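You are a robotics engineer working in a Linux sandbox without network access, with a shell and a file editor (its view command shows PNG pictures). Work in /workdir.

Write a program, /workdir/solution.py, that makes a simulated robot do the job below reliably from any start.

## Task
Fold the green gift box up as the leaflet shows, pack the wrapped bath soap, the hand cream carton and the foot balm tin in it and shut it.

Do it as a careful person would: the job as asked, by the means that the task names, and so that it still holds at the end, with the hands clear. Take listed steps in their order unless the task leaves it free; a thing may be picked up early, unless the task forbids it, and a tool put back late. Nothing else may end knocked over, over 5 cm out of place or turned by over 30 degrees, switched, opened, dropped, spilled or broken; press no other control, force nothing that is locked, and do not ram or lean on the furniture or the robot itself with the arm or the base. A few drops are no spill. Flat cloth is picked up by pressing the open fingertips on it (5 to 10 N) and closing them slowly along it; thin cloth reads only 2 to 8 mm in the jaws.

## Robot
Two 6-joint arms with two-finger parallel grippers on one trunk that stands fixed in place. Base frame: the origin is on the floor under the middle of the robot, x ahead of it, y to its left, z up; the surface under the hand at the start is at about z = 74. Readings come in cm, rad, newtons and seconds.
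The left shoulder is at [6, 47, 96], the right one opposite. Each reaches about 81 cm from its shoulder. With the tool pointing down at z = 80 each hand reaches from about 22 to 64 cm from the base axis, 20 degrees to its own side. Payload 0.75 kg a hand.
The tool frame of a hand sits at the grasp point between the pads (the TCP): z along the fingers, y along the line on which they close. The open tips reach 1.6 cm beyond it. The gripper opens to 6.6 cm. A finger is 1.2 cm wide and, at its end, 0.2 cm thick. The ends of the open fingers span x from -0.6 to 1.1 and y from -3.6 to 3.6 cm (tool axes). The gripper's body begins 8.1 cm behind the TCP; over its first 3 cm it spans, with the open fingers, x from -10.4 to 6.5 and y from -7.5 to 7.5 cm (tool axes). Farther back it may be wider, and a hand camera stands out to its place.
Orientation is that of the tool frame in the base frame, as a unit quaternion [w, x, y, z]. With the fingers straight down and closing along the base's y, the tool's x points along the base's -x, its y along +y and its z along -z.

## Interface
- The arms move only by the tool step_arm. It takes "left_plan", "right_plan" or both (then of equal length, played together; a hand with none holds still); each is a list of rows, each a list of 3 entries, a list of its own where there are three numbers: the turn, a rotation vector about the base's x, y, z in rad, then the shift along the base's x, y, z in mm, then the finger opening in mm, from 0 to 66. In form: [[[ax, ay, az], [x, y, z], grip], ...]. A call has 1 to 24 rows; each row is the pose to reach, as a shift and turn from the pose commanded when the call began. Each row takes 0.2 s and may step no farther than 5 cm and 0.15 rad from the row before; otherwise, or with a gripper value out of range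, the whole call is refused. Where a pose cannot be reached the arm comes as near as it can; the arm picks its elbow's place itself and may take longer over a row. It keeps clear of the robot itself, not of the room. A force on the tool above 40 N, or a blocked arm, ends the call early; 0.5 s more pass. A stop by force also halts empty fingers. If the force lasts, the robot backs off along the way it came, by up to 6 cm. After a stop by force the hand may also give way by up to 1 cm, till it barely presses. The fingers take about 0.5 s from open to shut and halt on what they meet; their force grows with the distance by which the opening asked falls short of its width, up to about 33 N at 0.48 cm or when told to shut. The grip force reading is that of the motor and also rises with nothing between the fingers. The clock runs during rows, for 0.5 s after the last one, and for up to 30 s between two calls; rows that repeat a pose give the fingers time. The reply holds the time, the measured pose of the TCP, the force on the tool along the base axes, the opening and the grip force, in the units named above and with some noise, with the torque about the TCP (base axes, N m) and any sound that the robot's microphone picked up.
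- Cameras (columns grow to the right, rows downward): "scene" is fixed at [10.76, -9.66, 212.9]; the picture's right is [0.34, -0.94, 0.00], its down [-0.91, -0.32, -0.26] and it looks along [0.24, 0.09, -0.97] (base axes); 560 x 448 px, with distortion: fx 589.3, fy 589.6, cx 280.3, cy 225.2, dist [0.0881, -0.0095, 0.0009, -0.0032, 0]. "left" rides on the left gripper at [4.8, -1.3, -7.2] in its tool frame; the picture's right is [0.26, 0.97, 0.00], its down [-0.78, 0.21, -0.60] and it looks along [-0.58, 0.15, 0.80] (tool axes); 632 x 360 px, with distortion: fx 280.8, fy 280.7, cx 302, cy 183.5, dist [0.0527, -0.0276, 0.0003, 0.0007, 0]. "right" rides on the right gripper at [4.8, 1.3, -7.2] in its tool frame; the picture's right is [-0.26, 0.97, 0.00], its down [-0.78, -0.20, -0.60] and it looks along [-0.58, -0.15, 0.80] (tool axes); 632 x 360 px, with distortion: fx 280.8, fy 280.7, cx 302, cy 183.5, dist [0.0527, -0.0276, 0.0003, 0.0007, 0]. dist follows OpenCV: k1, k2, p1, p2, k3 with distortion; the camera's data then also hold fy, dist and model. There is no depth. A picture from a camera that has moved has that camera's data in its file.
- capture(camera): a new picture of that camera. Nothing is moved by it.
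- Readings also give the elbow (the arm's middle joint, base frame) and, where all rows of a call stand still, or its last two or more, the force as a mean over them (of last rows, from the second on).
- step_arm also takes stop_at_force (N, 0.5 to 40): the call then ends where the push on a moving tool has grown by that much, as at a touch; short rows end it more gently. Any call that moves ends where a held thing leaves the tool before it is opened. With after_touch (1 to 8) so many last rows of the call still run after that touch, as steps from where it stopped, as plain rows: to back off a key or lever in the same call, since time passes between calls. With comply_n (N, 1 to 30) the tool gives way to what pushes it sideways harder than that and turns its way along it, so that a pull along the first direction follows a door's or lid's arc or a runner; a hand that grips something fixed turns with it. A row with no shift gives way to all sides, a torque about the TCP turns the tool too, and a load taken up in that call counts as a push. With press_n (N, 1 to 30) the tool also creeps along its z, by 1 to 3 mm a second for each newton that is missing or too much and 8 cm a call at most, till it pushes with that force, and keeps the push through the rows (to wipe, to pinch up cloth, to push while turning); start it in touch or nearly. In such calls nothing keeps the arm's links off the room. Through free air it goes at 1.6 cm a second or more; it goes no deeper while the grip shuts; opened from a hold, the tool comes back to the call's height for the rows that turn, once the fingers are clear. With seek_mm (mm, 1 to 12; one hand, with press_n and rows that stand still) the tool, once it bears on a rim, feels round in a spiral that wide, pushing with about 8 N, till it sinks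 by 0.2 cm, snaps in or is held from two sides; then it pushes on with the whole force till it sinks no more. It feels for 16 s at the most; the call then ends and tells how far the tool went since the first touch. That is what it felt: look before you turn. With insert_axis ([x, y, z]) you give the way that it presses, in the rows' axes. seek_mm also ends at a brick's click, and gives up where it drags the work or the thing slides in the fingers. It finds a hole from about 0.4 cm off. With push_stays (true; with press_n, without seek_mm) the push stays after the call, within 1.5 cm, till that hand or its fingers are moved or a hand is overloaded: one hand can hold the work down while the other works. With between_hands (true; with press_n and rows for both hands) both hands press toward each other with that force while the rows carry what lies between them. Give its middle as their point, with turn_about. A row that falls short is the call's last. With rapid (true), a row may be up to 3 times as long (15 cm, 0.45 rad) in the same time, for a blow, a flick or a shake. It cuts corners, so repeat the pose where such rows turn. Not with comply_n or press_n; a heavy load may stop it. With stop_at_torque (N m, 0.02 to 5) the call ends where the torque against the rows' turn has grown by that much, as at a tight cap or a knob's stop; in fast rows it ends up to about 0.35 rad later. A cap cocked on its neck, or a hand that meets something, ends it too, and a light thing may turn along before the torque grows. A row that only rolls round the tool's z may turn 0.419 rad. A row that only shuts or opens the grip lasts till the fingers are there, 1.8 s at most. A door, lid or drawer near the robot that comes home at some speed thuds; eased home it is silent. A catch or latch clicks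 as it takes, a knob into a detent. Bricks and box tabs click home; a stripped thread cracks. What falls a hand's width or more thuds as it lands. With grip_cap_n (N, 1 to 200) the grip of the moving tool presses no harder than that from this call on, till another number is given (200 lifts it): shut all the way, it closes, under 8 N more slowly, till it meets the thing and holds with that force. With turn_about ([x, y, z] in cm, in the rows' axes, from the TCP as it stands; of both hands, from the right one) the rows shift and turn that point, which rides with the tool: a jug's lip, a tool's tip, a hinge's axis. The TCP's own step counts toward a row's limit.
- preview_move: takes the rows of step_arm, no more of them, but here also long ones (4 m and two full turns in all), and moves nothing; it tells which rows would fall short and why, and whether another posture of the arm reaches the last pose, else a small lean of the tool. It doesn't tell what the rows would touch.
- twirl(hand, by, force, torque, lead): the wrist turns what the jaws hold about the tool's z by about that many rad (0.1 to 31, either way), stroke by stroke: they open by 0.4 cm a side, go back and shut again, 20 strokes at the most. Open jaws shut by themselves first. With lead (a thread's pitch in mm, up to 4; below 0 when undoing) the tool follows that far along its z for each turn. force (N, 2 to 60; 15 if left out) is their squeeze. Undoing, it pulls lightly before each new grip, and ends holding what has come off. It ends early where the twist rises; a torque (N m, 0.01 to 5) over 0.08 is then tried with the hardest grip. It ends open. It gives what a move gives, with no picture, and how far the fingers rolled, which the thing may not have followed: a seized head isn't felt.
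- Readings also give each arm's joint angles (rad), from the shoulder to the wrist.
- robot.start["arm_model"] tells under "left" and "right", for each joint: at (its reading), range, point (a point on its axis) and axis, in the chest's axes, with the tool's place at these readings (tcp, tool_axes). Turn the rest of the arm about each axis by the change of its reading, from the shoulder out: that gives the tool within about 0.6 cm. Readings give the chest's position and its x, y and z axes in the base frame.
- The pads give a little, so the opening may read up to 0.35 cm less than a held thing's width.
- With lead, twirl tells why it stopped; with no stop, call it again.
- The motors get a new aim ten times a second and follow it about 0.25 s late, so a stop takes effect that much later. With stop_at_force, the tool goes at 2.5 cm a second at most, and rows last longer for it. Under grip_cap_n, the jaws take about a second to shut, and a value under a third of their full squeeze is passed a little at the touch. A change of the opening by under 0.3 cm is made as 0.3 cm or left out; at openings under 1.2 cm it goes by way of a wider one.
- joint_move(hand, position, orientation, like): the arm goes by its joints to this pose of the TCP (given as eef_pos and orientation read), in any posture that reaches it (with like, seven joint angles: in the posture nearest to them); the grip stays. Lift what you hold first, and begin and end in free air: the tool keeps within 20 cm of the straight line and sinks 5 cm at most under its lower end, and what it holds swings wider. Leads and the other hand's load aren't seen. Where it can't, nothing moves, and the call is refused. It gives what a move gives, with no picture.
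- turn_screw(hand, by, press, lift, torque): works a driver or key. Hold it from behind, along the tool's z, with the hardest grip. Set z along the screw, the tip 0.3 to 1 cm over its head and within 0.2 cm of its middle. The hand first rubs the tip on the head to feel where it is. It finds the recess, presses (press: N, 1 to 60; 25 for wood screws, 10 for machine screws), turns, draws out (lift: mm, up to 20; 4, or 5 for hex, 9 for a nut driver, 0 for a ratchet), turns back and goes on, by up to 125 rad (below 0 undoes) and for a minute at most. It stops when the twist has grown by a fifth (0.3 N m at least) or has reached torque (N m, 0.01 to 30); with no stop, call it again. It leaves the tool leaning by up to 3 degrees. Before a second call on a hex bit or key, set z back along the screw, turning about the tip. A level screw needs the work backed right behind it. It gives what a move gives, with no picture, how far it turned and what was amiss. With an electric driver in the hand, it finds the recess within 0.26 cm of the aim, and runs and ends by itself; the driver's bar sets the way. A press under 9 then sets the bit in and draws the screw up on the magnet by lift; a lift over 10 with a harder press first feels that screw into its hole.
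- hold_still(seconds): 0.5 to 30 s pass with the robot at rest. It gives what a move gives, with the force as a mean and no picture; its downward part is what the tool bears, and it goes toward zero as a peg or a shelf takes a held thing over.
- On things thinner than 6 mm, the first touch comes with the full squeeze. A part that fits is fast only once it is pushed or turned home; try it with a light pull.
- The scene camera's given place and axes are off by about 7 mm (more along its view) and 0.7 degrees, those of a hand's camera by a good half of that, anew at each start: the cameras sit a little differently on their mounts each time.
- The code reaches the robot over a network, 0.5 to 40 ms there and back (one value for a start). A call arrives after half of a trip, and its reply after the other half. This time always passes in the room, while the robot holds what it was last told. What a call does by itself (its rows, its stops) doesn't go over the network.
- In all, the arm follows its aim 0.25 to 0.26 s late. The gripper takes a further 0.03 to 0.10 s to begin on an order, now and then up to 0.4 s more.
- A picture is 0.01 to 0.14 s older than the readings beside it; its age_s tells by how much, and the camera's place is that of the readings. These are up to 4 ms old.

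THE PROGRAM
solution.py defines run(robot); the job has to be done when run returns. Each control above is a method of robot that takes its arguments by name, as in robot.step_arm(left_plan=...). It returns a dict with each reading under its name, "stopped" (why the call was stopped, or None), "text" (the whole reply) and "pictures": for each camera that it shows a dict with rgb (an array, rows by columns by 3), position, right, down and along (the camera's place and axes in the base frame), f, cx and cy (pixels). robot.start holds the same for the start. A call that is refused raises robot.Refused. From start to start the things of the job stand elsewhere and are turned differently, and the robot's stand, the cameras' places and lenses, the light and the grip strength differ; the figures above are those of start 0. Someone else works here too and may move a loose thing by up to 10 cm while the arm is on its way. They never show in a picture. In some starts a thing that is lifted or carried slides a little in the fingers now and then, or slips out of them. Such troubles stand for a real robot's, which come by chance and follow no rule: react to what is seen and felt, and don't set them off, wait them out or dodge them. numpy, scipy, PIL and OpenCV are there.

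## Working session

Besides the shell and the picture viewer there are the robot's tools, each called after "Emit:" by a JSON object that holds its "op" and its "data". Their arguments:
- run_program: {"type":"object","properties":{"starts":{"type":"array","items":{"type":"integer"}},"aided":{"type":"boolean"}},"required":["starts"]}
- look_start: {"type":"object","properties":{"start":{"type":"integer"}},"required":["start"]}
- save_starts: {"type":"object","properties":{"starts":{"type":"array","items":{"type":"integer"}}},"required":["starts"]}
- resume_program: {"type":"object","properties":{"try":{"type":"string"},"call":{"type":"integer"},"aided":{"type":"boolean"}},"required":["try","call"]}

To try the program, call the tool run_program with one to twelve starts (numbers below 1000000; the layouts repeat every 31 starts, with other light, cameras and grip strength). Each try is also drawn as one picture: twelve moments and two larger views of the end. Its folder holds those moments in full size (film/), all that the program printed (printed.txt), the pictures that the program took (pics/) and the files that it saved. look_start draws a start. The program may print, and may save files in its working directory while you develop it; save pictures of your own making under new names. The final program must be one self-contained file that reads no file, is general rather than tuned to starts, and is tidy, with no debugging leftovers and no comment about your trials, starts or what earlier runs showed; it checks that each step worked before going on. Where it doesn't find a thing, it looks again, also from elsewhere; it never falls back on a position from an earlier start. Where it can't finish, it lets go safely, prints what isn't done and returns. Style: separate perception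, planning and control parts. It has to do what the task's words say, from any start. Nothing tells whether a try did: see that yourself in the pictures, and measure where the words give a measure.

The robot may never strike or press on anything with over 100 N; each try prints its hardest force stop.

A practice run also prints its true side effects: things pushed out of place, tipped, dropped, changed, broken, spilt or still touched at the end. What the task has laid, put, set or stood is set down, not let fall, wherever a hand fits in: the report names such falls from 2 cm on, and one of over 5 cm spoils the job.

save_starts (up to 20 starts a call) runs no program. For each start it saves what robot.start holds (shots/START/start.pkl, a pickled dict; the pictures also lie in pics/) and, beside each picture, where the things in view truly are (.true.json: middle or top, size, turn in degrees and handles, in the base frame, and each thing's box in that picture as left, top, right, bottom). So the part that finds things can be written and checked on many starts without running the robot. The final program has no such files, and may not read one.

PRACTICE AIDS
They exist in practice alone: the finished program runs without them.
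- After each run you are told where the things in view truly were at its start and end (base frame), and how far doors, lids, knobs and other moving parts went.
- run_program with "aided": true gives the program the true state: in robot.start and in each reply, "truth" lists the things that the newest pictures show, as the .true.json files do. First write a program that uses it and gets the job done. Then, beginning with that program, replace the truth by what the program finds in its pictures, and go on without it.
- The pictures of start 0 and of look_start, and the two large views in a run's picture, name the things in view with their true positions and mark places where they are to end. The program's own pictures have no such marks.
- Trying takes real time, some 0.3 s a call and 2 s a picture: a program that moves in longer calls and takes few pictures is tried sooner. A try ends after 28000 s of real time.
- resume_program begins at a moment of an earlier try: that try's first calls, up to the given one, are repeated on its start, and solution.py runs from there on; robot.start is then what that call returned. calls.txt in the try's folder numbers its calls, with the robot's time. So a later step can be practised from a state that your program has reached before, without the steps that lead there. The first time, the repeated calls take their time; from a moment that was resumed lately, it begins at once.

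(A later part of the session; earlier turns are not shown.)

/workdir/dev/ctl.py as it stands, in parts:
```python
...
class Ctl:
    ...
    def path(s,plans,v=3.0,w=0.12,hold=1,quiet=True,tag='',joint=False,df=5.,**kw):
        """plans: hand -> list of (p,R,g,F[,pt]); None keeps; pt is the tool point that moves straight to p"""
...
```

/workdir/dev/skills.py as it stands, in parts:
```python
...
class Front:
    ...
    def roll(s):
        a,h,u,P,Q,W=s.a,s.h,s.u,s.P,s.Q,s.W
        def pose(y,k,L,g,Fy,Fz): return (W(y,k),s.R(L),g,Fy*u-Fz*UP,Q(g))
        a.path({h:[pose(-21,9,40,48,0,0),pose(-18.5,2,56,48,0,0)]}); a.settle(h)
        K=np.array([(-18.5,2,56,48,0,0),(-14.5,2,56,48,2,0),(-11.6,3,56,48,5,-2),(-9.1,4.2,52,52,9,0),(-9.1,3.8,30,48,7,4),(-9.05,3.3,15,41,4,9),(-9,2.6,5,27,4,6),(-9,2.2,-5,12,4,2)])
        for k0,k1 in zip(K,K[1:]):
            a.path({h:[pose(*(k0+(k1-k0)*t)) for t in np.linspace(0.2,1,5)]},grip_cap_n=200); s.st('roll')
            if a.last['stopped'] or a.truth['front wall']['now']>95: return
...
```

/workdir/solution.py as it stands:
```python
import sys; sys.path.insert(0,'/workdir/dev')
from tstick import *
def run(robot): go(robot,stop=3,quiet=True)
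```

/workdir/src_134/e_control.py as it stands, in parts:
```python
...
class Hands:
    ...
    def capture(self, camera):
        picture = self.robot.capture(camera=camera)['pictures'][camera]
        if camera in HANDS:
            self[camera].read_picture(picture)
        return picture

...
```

```bash
cd /workdir && cat src/f_skills.py
```

```text
# ---------------------------------------------------------------- skills

class Worker:
    """Looking, getting about, and moving the box and the goods."""

    def __init__(self, robot):
        self.hands, self.eyes, self.room = Hands(robot), Eyes(robot.start['pictures']), Room()
        self.held, self.loose, self.creased, self.packed = None, {}, set(), set()

    @property
    def box(self):
        return self.room.box

    def view(self, camera, picture=None, leaflet=False):
        picture = picture or self.hands.capture(camera)
        if camera == 'scene':
            view = self.eyes.scene_view(picture)
        else:
            arm = self.hands[camera]
            arm.correct(arm.offsets, np.zeros(6))
            view = self.eyes.hand_view(camera, picture, arm.q + arm.offsets, arm.gap)
        if self.room.leaflet and not leaflet:
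            view.hide(self.room.leaflet)
        return view

    def look(self, *hands, hinges=None, drift=0.8):
        """Find the box and some of its hinges anew; returns how far it was from where it was thought."""
        views, before = [self.view(camera) for camera in ('scene', *hands)], self.box
        self.loosen(hinges or {})
        goods = [packed_places(before, name)[0].bulk() for name in self.packed]
        if self.held:
            p, R = self.hands[self.held.hand].pose()
            goods.append(p + self.held.bulk @ R.T)
        for view in views:
            view.hide(Pieces(goods), view.green < 0.05)
        box, wrong = track_box(views, before, hinges or {}, drift)
        if wrong > 0.05:
            found = search_box(views[:1], box, before.pose[2] + np.arange(-45, 46, 5))
            start = found if track_box(views, found, hinges or {}, 2)[1] < wrong else before
            box, wrong = track_box(views, start, hinges or {}, 2 if start is found else drift)
        if wrong > 0.25:
            raise Setback('the box does not look as it should')
        self.room.box = box
        for hand, view in zip(hands, views[1:]):
            self.hands[hand].trim_by(view.error)
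        return norm(box.at(0, 10) - before.at(0, 10)) + 0.15 * abs(box.pose[2] - before.pose[2])

    def loosen(self, hinges):
        """Note ranges in which hinges may be found if the present step goes wrong."""
        for name, span in hinges.items():
            span = (*span, *self.loose.get(name, ()))
            self.loose[name] = (min(span), max(span))

    def look_over(self):
        """Find the box anew, and from above how its loose panels now stand."""
        self.look(hinges=self.loose, drift=2)
        if self.loose:
            spot = np.mean([self.box.on(name, PANELS[name].crease) for name in self.loose], axis=0)
            hand = 'left' if self.box.to_local(spot)[1] > 0 else 'right'
            self.travel(hand, lookouts(self.room, hand, spot)[1])
            self.look(hand, hinges=self.loose)

    def spot_goods(self, views, names, near=None):
        """Note where these goods are seen, near their last places or a point; returns the names of the others."""
        def allowed(point):
            return (self.room.table.inside(point) > -6 and self.room.leaflet.distance(point) > 0
                    and (norm(point - MIDDLE) < 52 if around is None else norm(point - around) < 14))

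        for view in views:
            view.hide(outsides(self.box, view.position, *PANELS), view.green > 0.05)
        missing = []
        for name in names:
            around = self.room.goods[name].origin if name in self.room.goods else near
            good = next(filter(None, (find_good(view, name, allowed) for view in views)), None)
            if good:
                self.room.goods[name] = good
            else:
                missing.append(name)
        return missing

    def seek_goods(self, names):
        """Look for goods with the scene camera, and if need be from several places with the hands."""
        missing = self.spot_goods([self.view('scene')], names)
        for hand, x, y in (('right', 38, -28), ('right', 26, -24), ('right', 52, -24), ('right', 40, -6),
                           ('right', 36, -44), ('left', 36, 6), ('left', 36, 26)):
            if not missing:
                return
            self.travel(hand, lookouts(self.room, hand, np.array([x, y, TABLE]))[0])
            missing = self.spot_goods([self.view(hand), self.view('scene')], missing)
        if missing:
            raise Trouble(f'the {missing[0]} is nowhere to be seen')

    def travel(self, hand, way, load=None, hold=1):
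        """Go through free air to a waypoint, sending the other hand off if it is in the way."""
        other = self.hands[OTHER[hand]]
        route, spare = self.room.route(hand, self.hands[hand].goal, way, other.balls(), load)
        if spare < -0.5 and not other.goal.force.any() and way is not PARKING[hand] and not self.parked(other.hand):
            self.park(other.hand)
            route, spare = self.room.route(hand, self.hands[hand].goal, way, other.balls(), load)
        if spare < -2.5:
            raise Setback(f'the {hand} hand has no clear way')
        self.hands.go(hand, *route, speed=4.5, turn_rate=0.135, by_joints=True, hold=hold)
        self.hands.take_bearings(hand)

    def parked(self, hand):
        return norm(self.hands[hand].goal.p - PARKING[hand].p) < 4

    def unpin(self, hand):
        if self.hands[hand].goal.force.any():
            self.hands.lift_off(hand, 9 * UP)

    def park(self, *hands):
        for hand in hands:
            self.unpin(hand)
            if not self.parked(hand):
                self.travel(hand, PARKING[hand])

    def choose(self, plans, beside=None):
        plan = self.room.best(plans, beside)
        if plan is None:
            raise Cramped('no hand can get at the box there')
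        return plan

    def approach(self, plan, hover, hinges=None):
        """Go to `hover(plan)` and look, till the box is where the plan has it; returns the plan as it then is."""
        for _ in range(3):
            self.travel(plan.hand, hover(plan))
            moved = self.look(plan.hand, hinges=hinges)
            plan = plan.again(self.box)
            if moved < 2:
                return plan
            if self.room.rate(plan) < 0:
                break
        raise Setback('the box has been moved')

    def pin(self, plan, spots):
        """Have the other hand hold the box down, clear of a plan's hand."""
        hand = OTHER[plan.hand]
        arm = self.hands[hand]
        if arm.goal.force.any() and apart(plan.balls(), arm.balls()).min() > 3:
            return
        self.unpin(hand)
        pins = [pin for spot in spots for pin in Pin.options(self.box, hand, spot)]
        pin = self.choose([pin for pin in pins if self.room.rate(pin) > 0 and pin.spares_box()], plan)
        pin = self.approach(pin, lambda pin: pin.keys[0])
        tip = self.hands.touch(hand, pin.way)
        if abs(tip[2] - pin.way.p[2]) > 0.8:
            raise Setback('the finger did not come down on the box')
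        self.hands.go(hand, Way(tip, force=-22 * UP, point=TIPS))

    def make_ready(self, works):
        """Bring the box to where the first of the works can be done, and the goods out of its way."""
        room = self.room
        for _ in range(8):
            ease = room.rate_work(works[0], self.box.pose[None])[0] * room.roomy(self.box.pose)
            if ease > room.ENOUGH:
                break
            targets = room.stations(works, max(self.box.angles['left side'], self.box.angles['right side']) > 70)
            if not targets or ease > max(0, room.rate_work(works[0], targets[0][None])[0] - 0.5):
                break
            self.park(*HANDS)
            self.move_box(*room.first_haul(targets))
        plans = [self.choose(kind.options(self.box, *given)) for kind, *given in works[0]]
        if not self.clear_goods([plan.balls() for plan in plans]):
            raise Cramped('the goods cannot be put out of the way')

    def move_box(self, plan, poses):
        hand, sweep = plan.hand, [self.box.moved(pose) for pose in poses[::2]]
        if not self.clear_goods([balls for box in sweep for balls in ((box.cloud()[::2], 1.), plan.again(box).balls())]):
            return self.room.cramped.append(poses[-1])
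        plan = self.approach(plan, lambda plan: plan.keys[0])
        poses = np.linspace(self.box.pose, poses[-1], 7)
        if isinstance(plan, Drag):
            self.slide(hand, plan.way, np.r_[poses[-1, :2] - poses[0, :2], 0])
        else:
            self.pinch(hand, plan.way)
            ways = [plan.again(self.box.moved(pose)).way._replace(gap=0) for pose in poses]
            self.hands.go(hand, *[way.shifted(0.3 * UP) for way in ways], ways[-1], speed=1.5, turn_rate=0.06)
            self.hands.go(hand, Way(gap=30), ways[-1].shifted(8 * UP)._replace(gap=30))
        self.room.box = self.box.moved(poses[-1])
        self.look(hand, drift=2)

    def slide(self, hand, way, shift):
        """Press the fingertips on something and draw it along the table."""
        tip = self.hands.touch(hand, way)
        self.hands.go(hand, Way(tip, force=-11 * UP, point=TIPS), Way(),
                      Way(tip + shift, force=4 * unit(shift) - 11 * UP, point=TIPS), speed=1.1)
        self.hands.lift_off(hand, 8 * UP)

    def pinch(self, hand, way, force=200):
        """Come down over an edge of card and shut the fingers on it."""
        self.hands.go(hand, way.shifted(-3.5 * way.R[:, 2]), way, speed=2)
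        self.hands.settle(hand)
        self.hands.go(hand, Way(gap=0), hold=2 if force > 30 else 5, grip_cap_n=force)
        if not 1.2 < self.hands[hand].gap < 6:
            raise Setback('the fingers did not take the card')

    def clear_goods(self, keep_off):
        """Put aside the goods that lie too near some sets of balls; returns whether there was room for that."""
        names = [name for name in GOOD_SIZES if name not in self.packed]
        if names:
            self.spot_goods([self.view('scene')], names)
        for name in names:
            if name not in self.room.goods:
                self.seek_goods([name])
            good = self.room.goods[name]
            if min(clear_of(balls, good.cloud()).min() for balls in keep_off) < 2:
                self.park('left')
                places = self.room.waiting_places(good, keep_off)
                if not places:
                    return False
                self.move_good(name, lambda: places)
        return True

    def move_good(self, name, targets, into_box=False):
        """Bring a good to one of `targets()` and see that it is there."""
        for _ in range(6):
            plan = self.take(name, targets, into_box)
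            if plan and self.put(plan, targets if into_box else None):
                return
        raise Trouble(f'the {name} could not be moved')

    def take(self, name, targets, into_box):
        """Pick a good up; returns the plan for the rest, or None if that is to be tried again."""
        if name not in self.room.goods:
            self.seek_goods([name])
        good = self.room.goods[name]
        plan = self.room.transfer(good, targets(), into_box)
        if plan is None:
            places = self.room.waiting_places(good, [])
            if into_box and self.room.transfer(good, places):
                self.move_good(name, lambda: places)
            else:
                self.pull_nearer(good)
            return None
        hand, arm = plan.hand, self.hands[plan.hand]
        self.travel(hand, plan.lookout)
        del self.room.goods[name]
        if self.spot_goods([self.view(hand)], [name], good.origin):
            return None
        seen = plan.again(self.room.goods[name], plan.target)
        if norm(seen.good.origin - good.origin) > 2.5 or abs(seen.good.pose[2] - plan.good.pose[2]) > 15:
            return None
        plan = seen
        self.hands.go(hand, plan.pick.shifted(3 * UP))
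        self.hands.settle(hand)
        self.hands.go(hand, plan.pick, speed=1)
        if arm.at(TIPS)[2] < plan.pick.p[2] + 0.8:
            self.hands.go(hand, Way(gap=10 * good.width - 14), hold=5, grip_cap_n=15)
        if not self.grips(hand):
            self.hands.go(hand, plan.pick, plan.lookout)
            return None
        self.held = plan
        del self.room.goods[name]
        self.hands.go(hand, plan.pick.shifted(8.5 * UP)._replace(gap=None), hold=0)
        return plan

    def grips(self, hand):
        arm = self.hands[hand]
        return arm.squeeze > 4 and arm.gap > arm.goal.gap + 2

    def put(self, plan, targets):
        """Set the held good down; returns whether it is then seen in its place."""
        hand, name = plan.hand, plan.good.name
        gap = self.hands[hand].goal.gap
        if self.grips(hand):
            self.travel(hand, plan.entry.shifted(8.5 * UP)._replace(gap=gap), plan.load)
        if targets and self.grips(hand):
            self.look(hand)
            plan = plan.again(plan.good, targets()[0])
            self.hands.go(hand, plan.entry.shifted(7 * UP)._replace(gap=gap))
            self.hands.settle(hand)
            self.hands.go(hand, plan.entry.shifted(3.2 * UP)._replace(gap=gap))
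        if not self.grips(hand):
            self.held = None
            self.hands.go(hand, Way(self.hands[hand].goal.p + 3 * UP, gap=plan.place.gap))
            return False
        self.hands.settle(hand)
        self.set_down(hand, plan.entry, plan.place)
        self.hands.go(hand, plan.place.shifted(7 * UP), plan.review.shifted(0.05 * plan.style[2] * UP))
        if self.spot_goods([self.view(hand)], [name], plan.target.origin):
            self.park(hand)
            self.seek_goods([name])
        return norm(self.room.goods[name].origin - plan.target.origin) < (2.3 if targets else 3)

    def set_down(self, hand, entry, way):
        shut = way._replace(gap=None)
        self.hands.go(hand, entry.shifted(UP)._replace(gap=None), speed=1.5)
        self.hands.go(hand, shut.shifted(0.8 * UP), shut, shut._replace(force=-4 * UP), speed=0.5)
        self.hands.go(hand, Way(self.hands[hand].pose()[0], gap=way.gap, force=ZERO), hold=2)
        self.held = None

    def pull_nearer(self, good):
        """Slide a good that no hand can take, with the shut fingers on its top."""
        hand, start, end = self.room.pull(good)
        self.travel(hand, start.shifted(8 * UP)._replace(gap=66), hold=3)
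        self.spot_goods([self.view(hand)], [good.name], good.origin)
        moved = self.room.goods.pop(good.name).origin - good.origin
        if norm(moved) < 2.5:
            self.hands.go(hand, Way(gap=0), hold=3)
            self.slide(hand, start.shifted(moved - 0.4 * unit(end.p - start.p)), end.p - start.p)
        self.park(hand)

    def recover(self):
        """After a setback: put down what is held, let go and draw both hands back."""
        if self.held:
            hand, arm = self.held.hand, self.hands[self.held.hand]
            if self.grips(hand):
                self.travel(hand, self.held.pick.shifted(8.5 * UP)._replace(gap=arm.goal.gap), self.held.load)
                self.set_down(hand, self.held.pick, self.held.pick)
            self.held = None
        for hand in HANDS:
            arm = self.hands[hand]
            if not self.parked(hand):
                p, R = arm.pose()
                wider = min(16, 66 - arm.gap) if arm.gap > 1 else 0
                self.hands.go(hand, Way(p + (0.1 + wider / 20 * abs(R[2, 1])) * UP, force=ZERO))
                self.hands.go(hand, Way(gap=arm.gap + wider), grip_cap_n=200)
                back = arm.goal.shifted(3 * UP - 5 * arm.goal.R[:, 2])
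                if self.room.ease(hand, back.p, back.R, back.gap) > -1:
                    self.hands.go(hand, back, speed=2, hold=0)
        self.park(*HANDS)
```

```bash
cd /workdir && ls runs/134*381* && cat runs/134*381*/printed.txt && sed -n 85,125p runs/134*381*/calls.txt | cut -c1-260
```

```text
calls.txt
film
film.png
pics
printed.txt
solution.py
Trying again: a move was stopped: stopped in row 1 (left hand): the held thing left the tool; the commanded pose is now the measured one.
Trying again: the box does not look as it should.
Trying again: the box does not look as it should.
Trying again: the box does not look as it should.
Trying again: the box does not look as it should.
Trying again: the box does not look as it should.
Trying again: the box does not look as it should.
Stopped: the box does not look as it should. Not done: raise the first side; raise the second side; fold the right back ear in; fold the left back ear in; fold the right front ear in; fold the left front ear in; roll the front wall over the ears; fold the right lid wing; fold the left lid wing; fold the lid flap; raise the back wall and the lid; pack the soap; pack the carton; pack the tin; see that the goods are in the box; shut the lid.
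85 161.7 s step_arm
86 163.5 s step_arm
87 168.0 s step_arm
88 168.0 s capture
89 168.1 s capture
90 171.5 s step_arm
91 172.6 s step_arm
92 174.1 s step_arm
93 177.2 s step_arm
94 181.4 s step_arm
95 182.9 s step_arm
96 184.3 s step_arm
97 185.7 s step_arm
98 187.0 s step_arm
99 188.4 s step_arm
100 189.8 s step_arm
101 190.7 s step_arm
102 191.8 s step_arm
103 193.1 s step_arm
104 196.4 s step_arm
105 196.4 s capture
106 199.4 s capture
107 202.4 s capture
108 205.2 s capture
109 208.0 s capture
110 210.8 s capture
111 213.3 s capture
```

```bash
cd /workdir && cat dev/wrap.py dev/tstick.py dev/rs.sh dev/stub.py
```

```text
"""dev wrapper: logging, truth comparison, checkpoints"""
import sys,pickle,glob,time,traceback,re; sys.path.insert(0,'/workdir/dev')
import numpy as np, prog, model
from prog import *
np.set_printoptions(precision=1,suppress=True,linewidth=220)
def ab(k): return ''.join(w[0] for w in k.split())
NAMES={'soap':'wrapped bath soap','carton':'hand cream carton','tin':'foot balm tin'}
class Spy:
    def __init__(s,robot): s.r=robot; s.start=robot.start; s.Refused=robot.Refused; s.n=0; s.truth={}; s.note(robot.start); s.pics=[]; s.job=None; s.verbose=False; s.last=robot.start
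    def note(s,r):
        for t in r.get('truth',[]) or []: s.truth[t['name'].replace('green gift box ','')]=dict(t,n=s.n)
    def __getattr__(s,tool):
        def f(**kw):
            r=getattr(s.r,tool)(**kw); s.n+=1; s.note(r)
            if tool!='capture': s.last=r
            ex=[l for l in r['text'].split('\n') if not l.startswith(('t:','left_','right_','chest','left joints','right joints','stops so')) and l.strip()]
            ex=[e for e in ex if s.verbose or 'held thing left' not in e]
            if ex and tool!='capture': print(f'    !{s.n}',[e[:110] for e in ex])
            if tool=='capture':
                c=kw['camera']; J=s.job
                p=dict(r['pictures'][c]); s.pics.append(dict(n=s.n,cam=c,pic=p,truth=dict(s.truth),tag='',state=pickle.dumps((J.eyes,J.room,J.hands.arms))))
            return r
        return f
    def tbox(s):
        if 'green gift box' not in s.truth: return None
        b=model.true_box(s.truth); return Box(*b.c[:2],np.degrees(b.a),{k:v for k,v in b.ang.items() if k!='floor'})
    def angles(s): return ' '.join(f"{ab(k)}={t['now']:.0f}" for k,t in sorted(s.truth.items()) if 'now' in t and abs(t['now'])>1.5)
class Dev(Job):
    def look(self,*hands,hinges=None,drift=0.8):
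        S=self.hands.robot; t0=time.process_time()
        try: return super().look(*hands,hinges=hinges,drift=drift)
        finally:
            T=S.tbox(); b=self.box; who=sys._getframe(1).f_code.co_name
            for e in S.pics[-1-len(hands):]: e['tag']=who; e['box']=b; e['hinges']=hinges; e['drift']=drift
            o=f'  #{S.n} {who} {"".join(h[0] for h in hands)} {b.pose}'
            if T: o+=f' e{b.pose-T.pose} '+' '.join(f'{ab(k)}={b.angles[k]:.0f}/{T.angles[k]:.0f}' for k in hinges or {})
            else: o+=' '+' '.join(f'{ab(k)}={b.angles[k]:.0f}' for k in hinges or {})
            for h in hands:
                a=self.hands[h]; p,R=forward(h,a.q+a.offsets); p2,R2=a.pose(); o+=f' trim{p2-p}{np.degrees(norm(to_rotvec(R2@R.T))):.1f}'
            print(o+f' w{prog.WRONG[-1]:.3f}')
    def spot_goods(self,views,names,near=None):
        m=super().spot_goods(views,names,near); S=self.hands.robot; o=''
        for n in names:
            if n in m: o+=f' {n}:-'; continue
            g=self.room.goods[n]; t=S.truth.get(NAMES[n]); o+=f' {n}{g.pose}'
            if t: d=g.pose-np.r_[t['centre'][:2],t['yaw']]; d[2]=wrap(d[2],180)*(n!='tin'); o+=f"e{d} z{t['centre'][2]} t{t['tilt']}"
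        if names: print(f'  #{S.n} goods'+o)
        return m
    def move_box(self,plan,poses):
        print('  move',type(plan).__name__,plan.style,poses[0],'->',poses[-1]); return super().move_box(plan,poses)
    def choose(self,plans,beside=None):
        p=super().choose(plans,beside)
        if sys._getframe(1).f_code.co_name not in('<listcomp>','make_ready'): print('  plan',type(p).__name__,p.style,round(float(self.room.rate(p)),1),round(float(apart(p.balls(),beside.balls()).min()),1) if beside else '')
        return p
    def bend_once(self,plan,peak,level):
        H=self.hands; f0=H.follow; S=H.robot; out=[]
        def follow(plans,**kw):
            try: f0(plans,**kw)
            finally:
                if sys._getframe(2).f_code.co_name=='bend_once':
                    a=H[plan.hand]; t=a.at(fingertip(-plan.sign,a.gap))
                    out.append('%d(%.1f %.1f g%d/%d)'%(norm(np.array(S.last[plan.hand+'_wrist_force'])),(plan.crease-t)@plan.out,t[2]-74,a.gap,a.squeeze))
        H.follow=follow
        try: return super().bend_once(plan,peak,level)
        finally: H.follow=f0; print('  stroke',round(peak),*out[1:-1])
    def tuck_flap(self,tuck,push,aim):
        H=self.hands; f0=H.follow; S=H.robot; out=[]
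        def follow(plans,**kw):
            f0(plans,**kw); fr=sys._getframe(1); n=[fr.f_code.co_name,fr.f_back.f_code.co_name]
            if 'tuck_flap' in n and 'settle' not in n and 'back wall' in S.truth:
                H.capture('scene'); S.pics[-1]['tag']='tuck'; out.append('%d/%d'%(S.truth['back wall']['now']+S.truth['lid']['now']-90,S.truth['lid flap']['now']))
        H.follow=follow; print("  tuck from",self.box.angles["lid"],aim)
        try: super().tuck_flap(tuck,push,aim)
        finally: H.follow=f0; print('  tuck',*out)
    def check_shut(self,least):
        try: super().check_shut(least)
        finally: print('  check',self.box.pose,'%.0f %.0f'%(self.box.angles['back wall'],self.box.angles['lid']),np.round(prog.WRONG[-2:],3).tolist(),self.hands.robot.angles())
    def peek(self,tag,cam='scene'):
        S=self.hands.robot; self.hands.capture(cam); S.pics[-1]['tag']=tag; T=S.tbox(); o=f'    #{S.n} {tag} '+S.angles()
        if T:
            o+=f' {T.pose}'
            for h in HANDS:
                a=self.hands[h]
                if not self.parked(h): o+=f" {h[0]}{T.to_local(a.at(TIPS))} g{a.gap:.0f}/{a.squeeze:.0f} F{np.array(S.last[h+'_wrist_force']).round().astype(int)}"
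        print(o)
ERR=[]
_bear=Hands.take_bearings
def bear(s,hand):
    a=s[hand]; e=a.pose()[0]-a.goal.p; ERR.append(e)
    if norm(e)>1.2: print('    bearings',hand,e)
    _bear(s,hand)
Hands.take_bearings=bear
prog.WRONG=[0]
_tb=prog.track_box
def tb(*a):
    r=_tb(*a); prog.WRONG.append(r[1]); return r
prog.track_box=tb
def main(robot,resume=None,stop=None,cls=Dev,hook=None,quiet=False):
    S=Spy(robot); marks={}; first=0
    if resume:
        d=sorted(glob.glob(f'/workdir/runs/{resume[0]:03d}_*'))
        d=[x for x in d if len(resume)<3 or x.endswith(f'start{resume[2]}')][0]
        marks=pickle.load(open(d+'/marks.pkl','rb')); first=resume[1]
        if first>20:
            e=[e for e in pickle.load(open(d+'/log2.pkl','rb')) if e['n']==first][0]; S.n=first; first=max(k for k,v in marks.items() if v[0]<=S.n)
            st=pickle.loads(e['state']); st[1].box=e.get('box',st[1].box); blob=pickle.dumps((*st,e['truth'],pickle.loads(marks[first][1])[4]))
        else: S.n,blob=marks[first]
        marks={k:v for k,v in marks.items() if k<=first}
        job=cls.__new__(cls); job.hands=Hands.__new__(Hands); job.hands.robot=S; job.hands.clicks=2*(first>8)
        job.eyes,job.room,job.hands.arms,truth,extra=pickle.loads(blob); job.__dict__.update(extra); S.truth={**truth,**S.truth}
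    else: job=cls(S)
    S.job=job; t0=time.time()
    for k,v in dict(loose={},packed=set(),creased=set()).items(): job.__dict__.setdefault(k,v)
    job.room.__dict__.setdefault('cramped',[])
    import builtins; P=builtins.print; logf=open('log.txt','w')
    if quiet: builtins.print=lambda *a,**k:P(*a,**{**k,'file':logf,'flush':True})
    try:
        if hook: return hook(job)
        for i,(words,step) in enumerate(list(job.steps(robot.start.get('pictures')))):
            if i<first: continue
            marks[i]=(S.n,pickle.dumps((job.eyes,job.room,job.hands.arms,S.truth,{k:v for k,v in job.__dict__.items() if k not in('eyes','room','hands')})))
            if stop is not None and i>=stop: break
            print(f'== {i} #{S.n} {words} [{time.time()-t0:.0f}s] {S.angles()}')
            job.persist(step)
            if i==1: print('  offsets',*[np.degrees(job.room.offsets[h]) for h in HANDS],'leaflet',job.room.leaflet.pose,'box e',job.box.pose-S.tbox().pose if S.tbox() else '')
        else: print('DONE',end=' ')
    except Exception as e:
        print('FAILED',repr(e)); 
        if not isinstance(e,Trouble): print(traceback.format_exc()[-1500:])
    finally:
        if ERR: print('travel err',np.percentile(norm(np.array(ERR)),[50,90,100]),np.mean(ERR,0))
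        print(f'#{S.n} [{time.time()-t0:.0f}s]',S.angles()); pickle.dump(marks,open('marks.pkl','wb'))
        for e in S.pics: e['pic']['rgb']=cv2.imencode('.png',np.asarray(e['pic']['rgb']))[1]
        pickle.dump(S.pics,open('log2.pkl','wb'))
        if quiet:
            builtins.print=P; logf.close(); L=open('log.txt').read().split('\n'); step=''
            for l in L:
                if l.startswith('=='): step=l.split()[1]
                if l.startswith(('Trying','FAILED')): print(step,l[:110])
            print(L[-2])
class Trace(Dev):
    """prints state after each go() made from the named functions"""
    who=('bend_once',); cam=None
    def install(self):
        H=self.hands; f0=H.follow; S=H.robot; me=self
        def follow(plans,**kw):
            f0(plans,**kw)
            fr=sys._getframe(1); names=[]
            while fr and len(names)<4: names.append((fr.f_code.co_name,fr.f_lineno)); fr=fr.f_back
            hit=[n for n in names[:2] if n[0] in me.who]
            if hit and 'settle' not in [n[0] for n in names] and 'travel' not in [n[0] for n in names]:
                h=list(plans)[0]; a=H[h]; H.capture(me.cam or h); S.pics[-1]['tag']=f'{hit[0][0]}:{hit[0][1]}'
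                b=me.box; np.set_printoptions(precision=2)
                print(f"      #{S.n} L{hit[0][1]} {h[0]} +{b.to_local(a.at(fingertip(1,a.gap)))} -{b.to_local(a.at(fingertip(-1,a.gap)))} g{a.gap:.0f}/{a.goal.gap:.0f}/{a.squeeze:.0f} F{np.array(S.last[h+'_wrist_force']).round().astype(int)} T{S.tbox().pose} "+' '.join(f"{ab(k)}={S.truth[k]['now']:.0f}" for k in me.show)); np.set_printoptions(precision=1)
        H.follow=follow
from wrap import *
class D(Dev):
    def bend_once(self,plan,peak,level):
        H=self.hands; S=H.robot; S.verbose=True; c0=H.call; a=H[plan.hand]; side=np.cross(UP,plan.out)
        def call(tool,**kw):
            r=c0(tool,**kw); F=np.array(r[plan.hand+'_wrist_force']); tip=a.at(fingertip(-plan.sign,a.gap)); o=a.at(fingertip(plan.sign,a.gap)); R=a.pose()[1]
            print('     ',S.n,len(kw.get(plan.hand+'_plan',[])),'F',np.round([F@plan.out,F@side,F[2]]),'in %.2f %.2f out %.2f %.2f tilt %.0f'%((plan.crease-tip)@plan.out,tip[2]-74,(plan.crease-o)@plan.out,o[2]-74,np.degrees(np.arcsin(R[:,2]@plan.out))),'g%.0f/%.0f/%.0f'%(a.gap,a.goal.gap,a.squeeze)); return r
        H.call=call
        try: return super().bend_once(plan,peak,level)
        finally: H.call=c0
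def go(robot,**kw): main(robot,cls=D,**kw)
#!/bin/bash
printf "import sys; sys.path.insert(0,'/workdir/dev')\nfrom $1 import *\ndef run(robot): go(robot,$2,$3)\n" > /workdir/solution.py
import sys; sys.path.insert(0,'/workdir/dev')
from wrap import *
def run(robot): main(robot,quiet=True)
```

View /workdir/runs/134_start381/film.png

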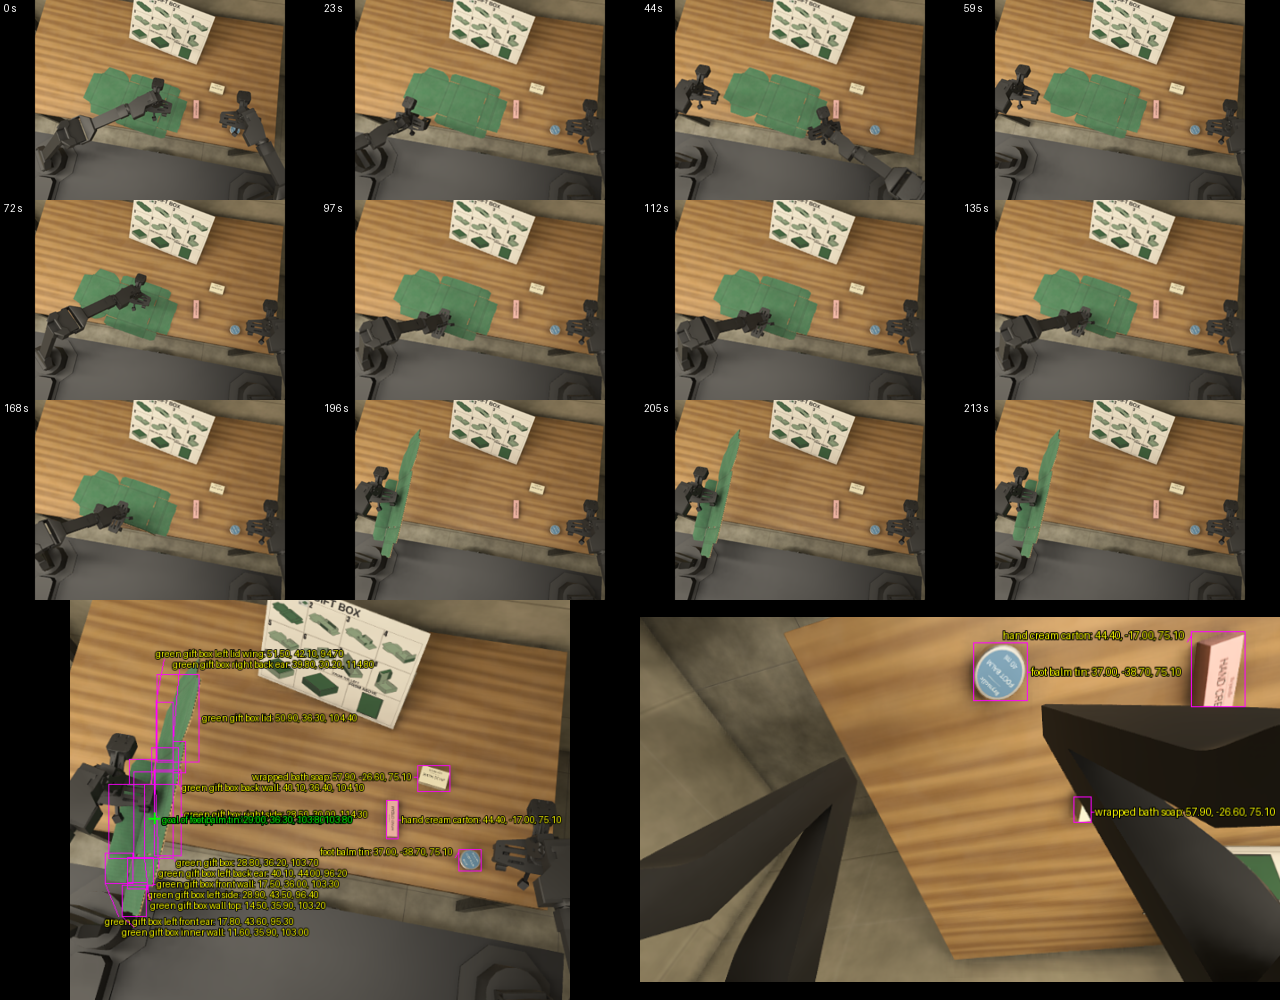

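```bash
cd /workdir && grep -n "class Bend" -A62 src/d_plan.py; grep -n "^class Way\|^Way\|^class Leg" -A32 src/d_plan.py | head -90; ls runs/134_start381/pics | tail -22 | tr '\n' ' '
```

```text
102:class Bend(Plan):
103-    """Bends a panel up: the inner finger pins the card by the crease, the outer one lifts the edge."""
104-    STYLES, PUSH = (HANDS, (1, -1), (0, -3, 3)), 22
105-    TILT = 48
106-
107-    def lay_out(self, name, hand, sign, along):
108-        panel = PANELS[name]
109-        self.name, self.sign, self.out = name, sign, self.box.R @ panel.outward
110-        self.width = ((panel.outline - panel.crease) @ panel.outward).max()
111-        along *= 0.5 if 'wing' in name else 1
112-        self.crease = self.box.to_base(panel.crease + along * np.cross(UP, panel.outward) + CARD * UP)
113-        self.liking, raised = -0.1 * abs(along), self.box.folded({name: 45})
114-        self.lifted = np.vstack([raised.on(n, p.outline) for n, p in PANELS.items() if name in (n, p.parent)])
115-        near, far = self.crease - 0.8 * self.out, self.crease - 3.6 * self.out
116-        return hand, [self.way(near + 8 * UP, 0, 66), self.way(near, -2, 66),
117-                      self.way(near, self.TILT, 58), self.way(far, self.TILT, 12)]
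118-
119-    def way(self, tip, tilt, gap, force=None, opening=None):
120-        """The inner fingertip at `tip`, with the fingers truly `opening` apart."""
121-        return Way(tip, tool_axes(lean(self.out, tilt), self.sign * self.out), gap, force,
122-                   fingertip(-self.sign, gap if opening is None else opening))
123-
124-
125-class Ear(Plan):
126-    """Swings an ear round its upright hinge, held by its top edge."""
127-    STYLES = ((1, -1),)
128-    PEAK = 162
129-
130-    def lay_out(self, name, sign):
131-        self.name, self.sign, self.corner = name, sign, np.sign(PANELS[name].crease)
132-        ways = [self.way(angle, 30) for angle in (0, 55, 110, self.PEAK + 5)]
133-        return 'right' if 'front' in name else 'left', [ways[0].shifted(6 * UP), *ways, ways[2].shifted(6 * UP)]
134-
135-    def way(self, angle, gap):
136-        along = self.box.R @ (self.corner * (-sin(angle), cos(angle), 0))
137-        across = self.box.R @ (self.corner * (cos(max(angle, 0)), sin(max(angle, 0)), 0))
138-        hinge = self.box.to_base(self.corner * (9.65, 8.32, 0) + 3.7 * UP)
139-        return Way(hinge + 3.9 * along, tool_axes(-UP, self.sign * across), gap, None, TIPS)
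140-
141-
142-class Pin(Plan):
143-    """Holds the box down with shut fingers on a level face of it."""
144-    STYLES, PUSH = ((30, 20), (0, -25, 25), (90, 270, 0, 180)), 22
145-
146-    def lay_out(self, hand, spot, tilt, heading, roll):
147-        towards = self.box.R @ turn(UP, heading) @ Y * MIRROR[hand]
148-        R = tool_axes(lean(towards, tilt), np.cross(UP, towards)) @ turn(UP, roll)
149-        self.way = Way(self.box.at(*spot) + 0.6 * abs(R[2, 0]) * UP, R, 0, None, TIPS)
150-        self.liking = -0.1 * spot[2] - 0.004 * abs(heading) - 0.1 * (roll % 180 == 0)
151-        return hand, [self.way.shifted(9 * UP), self.way.shifted(4 * UP), self.way]
152-
153-    def spares_box(self):
154-        cloud = self.box.cloud()
155-        standing = np.vstack([cloud[cloud[:, 2] > self.way.p[2] + 1.2], ZERO])
156-        return super().spares_box() and clear_of(self.balls(), standing).min() > 0.4
157-
158-
159-class Front(Plan):
160-    """Rolls the front wall, its top and the inner wall over the ears, with the right hand."""
161-    STYLES = (((3.3, 12), (5, -4)),)
162-
163-    def lay_out(self, style):
164-        self.back, (self.aside, self.slant) = self.box.R[:, 1], style
6:class Way(namedtuple('Way', 'p R gap force point', defaults=(None, None, None, None, ZERO))):
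7-    """A waypoint: `point` (tool axes) is at p, the tool is turned to R and pushes with `force`.
8-
9-    What is None stays as it was.
10-    """
11-
12-    def tcp(self):
13-        return self.p - self.R @ self.point
14-
15-    def shifted(self, by):
16-        return self._replace(p=self.p + by)
17-
18-
19:class Leg:
20-    """The way from one waypoint to the next: straight for its point, or straight in the joints."""
21-
22-    def __init__(self, hand, start, way, by_joints):
23-        self.hand, self.start, self.by_joints = hand, start, by_joints
24-        self.origin = start.p + start.R @ way.point
25-        self.end = Way(*(old if new is None else new for old, new in zip(start._replace(p=self.origin), way[:4])),
26-                       way.point)
27-        self.twist = to_rotvec(self.end.R @ start.R.T)
28-        self.joints = [inverse(hand, w.tcp(), w.R) for w in (start, self.end)]
29-
30-    def at(self, share):
31-        if self.by_joints:
32-            p, R = forward(self.hand, self.joints[0] * (1 - share) + self.joints[1] * share)
33-        else:
34-            R = from_rotvec(self.twist * share) @ self.start.R
35-            p = self.origin * (1 - share) + self.end.p * share - R @ self.end.point
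36-        return Way(p, R, self.end.gap, self.start.force * (1 - share) + self.end.force * share)
37-
38-    def rows(self, speed, turn_rate, force_rate):
39-        ways = [self.at(share) for share in np.linspace(0, 1, 7 if self.by_joints else 2)]
40-        most = max(max(norm(b.p - a.p) / speed, norm(to_rotvec(b.R @ a.R.T)) / turn_rate,
41-                       norm(b.force - a.force) / force_rate) for a, b in zip(ways, ways[1:]))
42-        swing = np.abs(self.joints[1] - self.joints[0]).max() / PRESSING_JOINT_STEP * self.end.force.any()
43-        return max(1, int(np.ceil(max(most * (len(ways) - 1), min(swing, 12)) - 1e-6)))
44-
45-
46-def stacked(ways):
47-    """The places and axes of the tool at some waypoints, and their widest opening."""
48-    return np.array([w.tcp() for w in ways]), np.array([w.R for w in ways]), max(w.gap for w in ways)
49-
50-
51-def placed(points, poses):
095_scene.json 095_scene.png 096_left.json 096_left.png 106_scene.json 106_scene.png 107_left.json 107_left.png 125_scene.json 125_scene.png 126_scene.json 126_scene.png 127_scene.json 127_scene.png 128_scene.json 128_scene.png 129_scene.json 129_scene.png 130_scene.json 130_scene.png 131_scene.json 131_scene.png 
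```

```bash
cd /workdir && cat > dev/traw.py <<'EOF'
import sys; sys.path.insert(0,'/workdir/dev')
import numpy as np, re
from scipy.spatial.transform import Rotation
np.set_printoptions(precision=2,suppress=True,linewidth=200)
def show(r,tag,h='left'):
    R=Rotation.from_quat(np.roll(r[h+'_orientation'],-1)).as_matrix(); p=np.array(r[h+'_eef_pos']); g=r[h+'_finger_gap']
    print(tag,'p',p,'tips',p+R@[0,g/2,1.6],p+R@[0,-g/2,1.6],'g',g,r[h+'_grasp_force'],'F',r[h+'_wrist_force'],(r['stopped'] or '')[:60])
    return p,R
def truth(r):
    for t in r.get('truth',[]):
        if t['name'] in('green gift box','green gift box left side'): print('   ',t['name'],t['centre'],t.get('tilt'),t.get('now'))
EOF
cat > solution.py <<'EOF'
import sys; sys.path.insert(0,'/workdir/dev')
from traw import *
def run(robot):
    p,R=show(robot.start,'start'); print(R)
    truth(robot.capture(camera='scene')); robot.capture(camera='left')
    for g in (30,40,55,66):
        r=robot.step_arm(left_plan=[[[0,0,0],[0,0,0],g]]*2); show(r,g); truth(robot.capture(camera='scene'))
    robot.capture(camera='left')
    r=robot.step_arm(left_plan=[[[0,0,0],[0,0,z],66] for z in (10,20,30,40,50)]); show(r,'up'); truth(robot.capture(camera='scene')); robot.capture(camera='left')
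EOF
```

```text
(no output)
```

Emit:
{"op": "resume_program", "data": {"try": "134_start381", "call": 101, "aided": true}}

```text
start 381: the program ran to its end; ended at 197 s after 14 calls; force stops 0; side effects: gb box is still touched; gb box left side is still touched; picture: runs/136_start381/film.png
truly, at the start (base frame, cm): green gift box middle [42.3, 9.1, 74.1], turned -9.0 degrees; wrapped bath soap middle [57.9, -26.6, 75.1], turned -97.0 degrees; green gift box inside top [42.3, 9.2, 74.3], turned -9.0 degrees; hand cream carton middle [44.4, -17.0, 75.1], turned 7.0 degrees; foot balm tin middle [37.0, -38.7, 75.1], turned -144.0 degrees; green gift box left front ear middle [28.4, -0.1, 74.1], turned to -0.0 degrees (shut 90.0, open 0.0); green gift box front wall middle [40.5, -2.1, 74.1], turned to -0.0 degrees (shut 90.0, open 0.0); green gift box left side middle [30.1, 11.0, 74.1], turned to 0.0 degrees (shut 90.0, open 0.0); green gift box wall top middle [40.0, -5.1, 74.1], turned to -0.0 degrees (shut 90.0, open 0.0); green gift box inner wall middle [39.6, -8.0, 74.1], turned to -0.0 degrees (shut 90.0, open 0.0); green gift box left back ear middle [31.9, 22.1, 74.1], turned to 0.0 degrees (shut 90.0, open 0.0); green gift box back wall middle [44.0, 20.3, 74.1], turned to -0.0 degrees (shut 90.0, open 0.0); green gift box right front ear middle [52.7, -4.0, 74.1], turned to -0.0 degrees (shut 90.0, open 0.0); green gift box right side middle [54.4, 7.2, 74.1], turned to 0.0 degrees (shut 90.0, open 0.0); green gift box right back ear middle [56.2, 18.3, 74.1], turned to 0.0 degrees (shut 90.0, open 0.0); green gift box left lid wing middle [34.6, 33.0, 74.1], turned to 0.0 degrees (shut 90.0, open 0.0)
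truly, at the end (base frame, cm): green gift box middle [40.6, 14.1, 78.2], turned -11.0 degrees; wrapped bath soap middle [57.9, -26.6, 75.1], turned -97.0 degrees; green gift box inside top [40.6, 14.3, 78.3], turned -11.0 degrees; hand cream carton middle [44.4, -17.0, 75.1], turned 7.0 degrees; foot balm tin middle [37.0, -38.7, 75.1], turned -144.0 degrees; green gift box left side middle [31.0, 15.9, 80.5], turned to 90.7 degrees (shut 90.0, open 0.0); green gift box left back ear middle [32.4, 27.0, 80.6], turned to -13.8 degrees (shut 90.0, open 0.0); green gift box back wall middle [42.6, 25.3, 78.2], turned to -2.0 degrees (shut 90.0, open 0.0); green gift box left front ear middle [28.3, 5.0, 80.3], turned to -13.8 degrees (shut 90.0, open 0.0); green gift box front wall middle [38.5, 3.0, 78.0], turned to 0.2 degrees (shut 90.0, open 0.0); green gift box wall top middle [38.0, 0.1, 78.0], turned to 0.1 degrees (shut 90.0, open 0.0); green gift box right side middle [52.7, 11.9, 78.6], turned to 0.3 degrees (shut 90.0, open 0.0); green gift box left lid wing middle [33.6, 38.3, 77.4], turned to 0.1 degrees (shut 90.0, open 0.0); green gift box lid middle [44.6, 35.9, 77.8], turned to -1.1 degrees (shut 90.0, open 0.0); green gift box right back ear middle [54.7, 23.0, 78.7], turned to 0.2 degrees (shut 90.0, open 0.0); green gift box inner wall middle [37.4, -2.8, 78.0], turned to 0.1 degrees (shut 90.0, open 0.0)
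truly, parts that move: green gift box left front ear turns from 90 (shut) to 0 (open) degrees: -0 at the start, -23.4 to -0 on the way, -13.8 at the end; green gift box front wall turns from 90 (shut) to 0 (open) degrees: -0 at the start, -0 to 0.8 on the way, 0.2 at the end; green gift box left side turns from 90 (shut) to 0 (open) degrees: 0 at the start, 0 to 144.4 on the way, 90.7 at the end; green gift box wall top turns from 90 (shut) to 0 (open) degrees: -0 at the start, -0.1 to 0.1 on the way, 0.1 at the end; green gift box inner wall turns from 90 (shut) to 0 (open) degrees: -0 at the start, -0 to 0.1 on the way, 0.1 at the end; green gift box left back ear turns from 90 (shut) to 0 (open) degrees: 0 at the start, -23.4 to 0.2 on the way, -13.8 at the end; green gift box back wall turns from 90 (shut) to 0 (open) degrees: -0 at the start, -2 to 0.2 on the way, -2 at the end; green gift box right front ear turns from 90 (shut) to 0 (open) degrees: -0 at the start, -0 to 0.1 on the way, 0.1 at the end
start p [34.74 18.84 76.83] tips [32.76 19.21 76.69] [34.37 19.03 74.86] g 2.45 5.4 F [4.7, -4.6, -4.6] 
[[-0.18 -0.66 -0.73]
 [-0.98  0.07  0.17]
 [-0.06  0.75 -0.66]]
    green gift box [39.1, 14.4, 74.6] 1 None
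    green gift box left side [31.7, 15.8, 76.2] None 143.0
30 p [34.69 18.89 76.86] tips [32.57 19.26 76.89] [34.46 19.08 74.73] g 2.87 2.1 F [5.0, -3.7, -4.0] 
    green gift box [39.2, 14.5, 74.4] 1 None
    green gift box left side [31.6, 15.8, 76.2] None 136.2
40 p [34.73 18.87 77.04] tips [32.23 19.29 77.49] [34.89 19.01 74.48] g 4.03 1.1 F [4.3, -4.6, 0.3] 
    green gift box [39.6, 14.4, 74.2] 0 None
    green gift box left side [31.5, 15.8, 76.4] None 122.2
55 p [34.69 18.8  77.53] tips [31.72 19.28 78.54] [35.31 18.87 74.42] g 5.49 0.0 F [1.0, -1.0, 1.2] 
    green gift box [40.0, 14.2, 74.1] 0 None
    green gift box left side [31.2, 15.8, 76.7] None 105.5
66 p [34.67 18.75 77.91] tips [31.38 19.26 79.29] [35.61 18.78 74.43] g 6.47 0.1 F [0.5, -1.3, 6.0] 
    green gift box [40.3, 14.1, 74.1] 0 None
    green gift box left side [30.9, 15.8, 76.8] None 92.5
up p [34.85 18.81 81.8 ] tips [31.5  19.32 83.21] [35.87 18.86 78.27] g 6.61 0.5 F [6.1, -4.6, -3.7] 
    green gift box [40.6, 14.1, 78.2] 2 None
    green gift box left side [31.0, 15.9, 80.5] None 90.7
```

```bash
cd /workdir && cat > solution.py <<'EOF'
import sys; sys.path.insert(0,'/workdir/dev')
from traw import *
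def run(robot):
    p,R=show(robot.start,'start')
    truth(robot.capture(camera='scene')); robot.capture(camera='left')
    r=robot.step_arm(left_plan=[[[0,0,0],[0,0,3],g] for g in (30,36)]); show(r,'a'); truth(robot.capture(camera='scene'))
    for g in (45,55,66):
        r=robot.step_arm(left_plan=[[[0,0,0],[0,0,5],g]]*2); show(r,g); truth(robot.capture(camera='scene'))
    robot.capture(camera='left')
    r=robot.step_arm(left_plan=[[[0,0,0],[0,0,z],66] for z in (10,20,30,40,50)]); show(r,'up'); truth(robot.capture(camera='scene')); robot.capture(camera='left')
EOF
```

```text
(no output)
```

Emit:
{"op": "resume_program", "data": {"try": "134_start381", "call": 94, "aided": true}}

```text
start 381: the program ran to its end; ended at 187 s after 14 calls; force stops 0; side effects: gb box is still touched; gb box left side is still touched; picture: runs/137_start381/film.png
truly, at the start (base frame, cm): green gift box middle [42.3, 9.1, 74.1], turned -9.0 degrees; wrapped bath soap middle [57.9, -26.6, 75.1], turned -97.0 degrees; green gift box inside top [42.3, 9.2, 74.3], turned -9.0 degrees; hand cream carton middle [44.4, -17.0, 75.1], turned 7.0 degrees; foot balm tin middle [37.0, -38.7, 75.1], turned -144.0 degrees; green gift box left front ear middle [28.4, -0.1, 74.1], turned to -0.0 degrees (shut 90.0, open 0.0); green gift box front wall middle [40.5, -2.1, 74.1], turned to -0.0 degrees (shut 90.0, open 0.0); green gift box left side middle [30.1, 11.0, 74.1], turned to 0.0 degrees (shut 90.0, open 0.0); green gift box wall top middle [40.0, -5.1, 74.1], turned to -0.0 degrees (shut 90.0, open 0.0); green gift box inner wall middle [39.6, -8.0, 74.1], turned to -0.0 degrees (shut 90.0, open 0.0); green gift box left back ear middle [31.9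, 22.1, 74.1], turned to 0.0 degrees (shut 90.0, open 0.0); green gift box back wall middle [44.0, 20.3, 74.1], turned to -0.0 degrees (shut 90.0, open 0.0); green gift box right front ear middle [52.7, -4.0, 74.1], turned to -0.0 degrees (shut 90.0, open 0.0); green gift box right side middle [54.4, 7.2, 74.1], turned to 0.0 degrees (shut 90.0, open 0.0); green gift box right back ear middle [56.2, 18.3, 74.1], turned to 0.0 degrees (shut 90.0, open 0.0); green gift box left lid wing middle [34.6, 33.0, 74.1], turned to 0.0 degrees (shut 90.0, open 0.0)
truly, at the end (base frame, cm): green gift box middle [40.5, 14.1, 78.6], turned -11.0 degrees; wrapped bath soap middle [57.9, -26.6, 75.1], turned -97.0 degrees; green gift box inside top [40.5, 14.3, 78.7], turned -11.0 degrees; hand cream carton middle [44.4, -17.0, 75.1], turned 7.0 degrees; foot balm tin middle [37.0, -38.7, 75.1], turned -144.0 degrees; green gift box left side middle [31.0, 15.8, 81.0], turned to 90.7 degrees (shut 90.0, open 0.0); green gift box left back ear middle [32.3, 26.9, 81.2], turned to -14.4 degrees (shut 90.0, open 0.0); green gift box back wall middle [42.6, 25.2, 78.7], turned to -2.0 degrees (shut 90.0, open 0.0); green gift box left front ear middle [28.2, 5.0, 80.7], turned to -14.3 degrees (shut 90.0, open 0.0); green gift box front wall middle [38.4, 3.0, 78.4], turned to 0.3 degrees (shut 90.0, open 0.0); green gift box wall top middle [37.9, 0.0, 78.3], turned to -0.1 degrees (shut 90.0, open 0.0); green gift box right side middle [52.6, 11.8, 78.9], turned to 0.3 degrees (shut 90.0, open 0.0); green gift box left lid wing middle [33.6, 38.2, 78.1], turned to 0.0 degrees (shut 90.0, open 0.0); green gift box lid middle [44.6, 35.8, 78.4], turned to -1.1 degrees (shut 90.0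, open 0.0); green gift box right back ear middle [54.7, 22.9, 79.2], turned to 0.2 degrees (shut 90.0, open 0.0); green gift box inner wall middle [37.4, -2.9, 78.3], turned to -0.0 degrees (shut 90.0, open 0.0)
truly, parts that move: green gift box left front ear turns from 90 (shut) to 0 (open) degrees: -0 at the start, -22.3 to -0 on the way, -14.3 at the end; green gift box front wall turns from 90 (shut) to 0 (open) degrees: -0 at the start, -0 to 0.8 on the way, 0.3 at the end; green gift box left side turns from 90 (shut) to 0 (open) degrees: 0 at the start, 0 to 144.4 on the way, 90.7 at the end; green gift box wall top turns from 90 (shut) to 0 (open) degrees: -0 at the start, -0.1 to -0 on the way, -0.1 at the end; green gift box inner wall turns from 90 (shut) to 0 (open) degrees: -0 at the start, -0 to -0 on the way, -0 at the end; green gift box left back ear turns from 90 (shut) to 0 (open) degrees: 0 at the start, -22.2 to 0.2 on the way, -14.4 at the end; green gift box back wall turns from 90 (shut) to 0 (open) degrees: -0 at the start, -2 to 0.2 on the way, -2 at the end; green gift box right front ear turns from 90 (shut) to 0 (open) degrees: -0 at the start, -0 to 0.1 on the way, 0.1 at the end
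start p [34.78 18.76 76.52] tips [32.76 19.13 76.45] [34.45 18.95 74.5 ] g 2.59 4.7 F [-1.2, -0.2, 1.1] stopped in row 17 (left hand): the held thing left the tool;
    green gift box [39.2, 14.4, 74.2] 0 None
    green gift box left side [31.7, 15.7, 75.9] None 140.4
a p [34.69 18.74 76.8 ] tips [32.37 19.14 77.07] [34.66 18.9  74.43] g 3.5 0.0 F [-0.6, 0.1, 5.5] 
    green gift box [39.4, 14.2, 74.1] 0 None
    green gift box left side [31.5, 15.7, 76.2] None 128.2
45 p [34.62 18.68 77.14] tips [31.99 19.12 77.78] [34.88 18.81 74.42] g 4.44 0.0 F [1.2, -2.1, 3.7] 
    green gift box [39.6, 14.1, 74.1] 0 None
    green gift box left side [31.3, 15.7, 76.5] None 118.0
55 p [34.57 18.63 77.55] tips [31.6  19.1  78.59] [35.17 18.72 74.43] g 5.49 0.0 F [3.7, -3.5, 2.1] 
    green gift box [39.8, 14.0, 74.1] 0 None
    green gift box left side [31.1, 15.7, 76.7] None 106.1
66 p [34.52 18.61 77.95] tips [31.22 19.12 79.4 ] [35.45 18.66 74.43] g 6.54 0.0 F [-1.1, -1.2, 2.0] 
    green gift box [40.1, 14.0, 74.1] 0 None
    green gift box left side [30.7, 15.7, 76.8] None 91.5
up p [34.84 18.74 82.3 ] tips [31.5  19.23 83.74] [35.83 18.82 78.77] g 6.61 0.7 F [4.8, -4.4, -3.0] 
    green gift box [40.5, 14.1, 78.6] 2 None
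    green gift box left side [31.0, 15.8, 81.0] None 90.7
```

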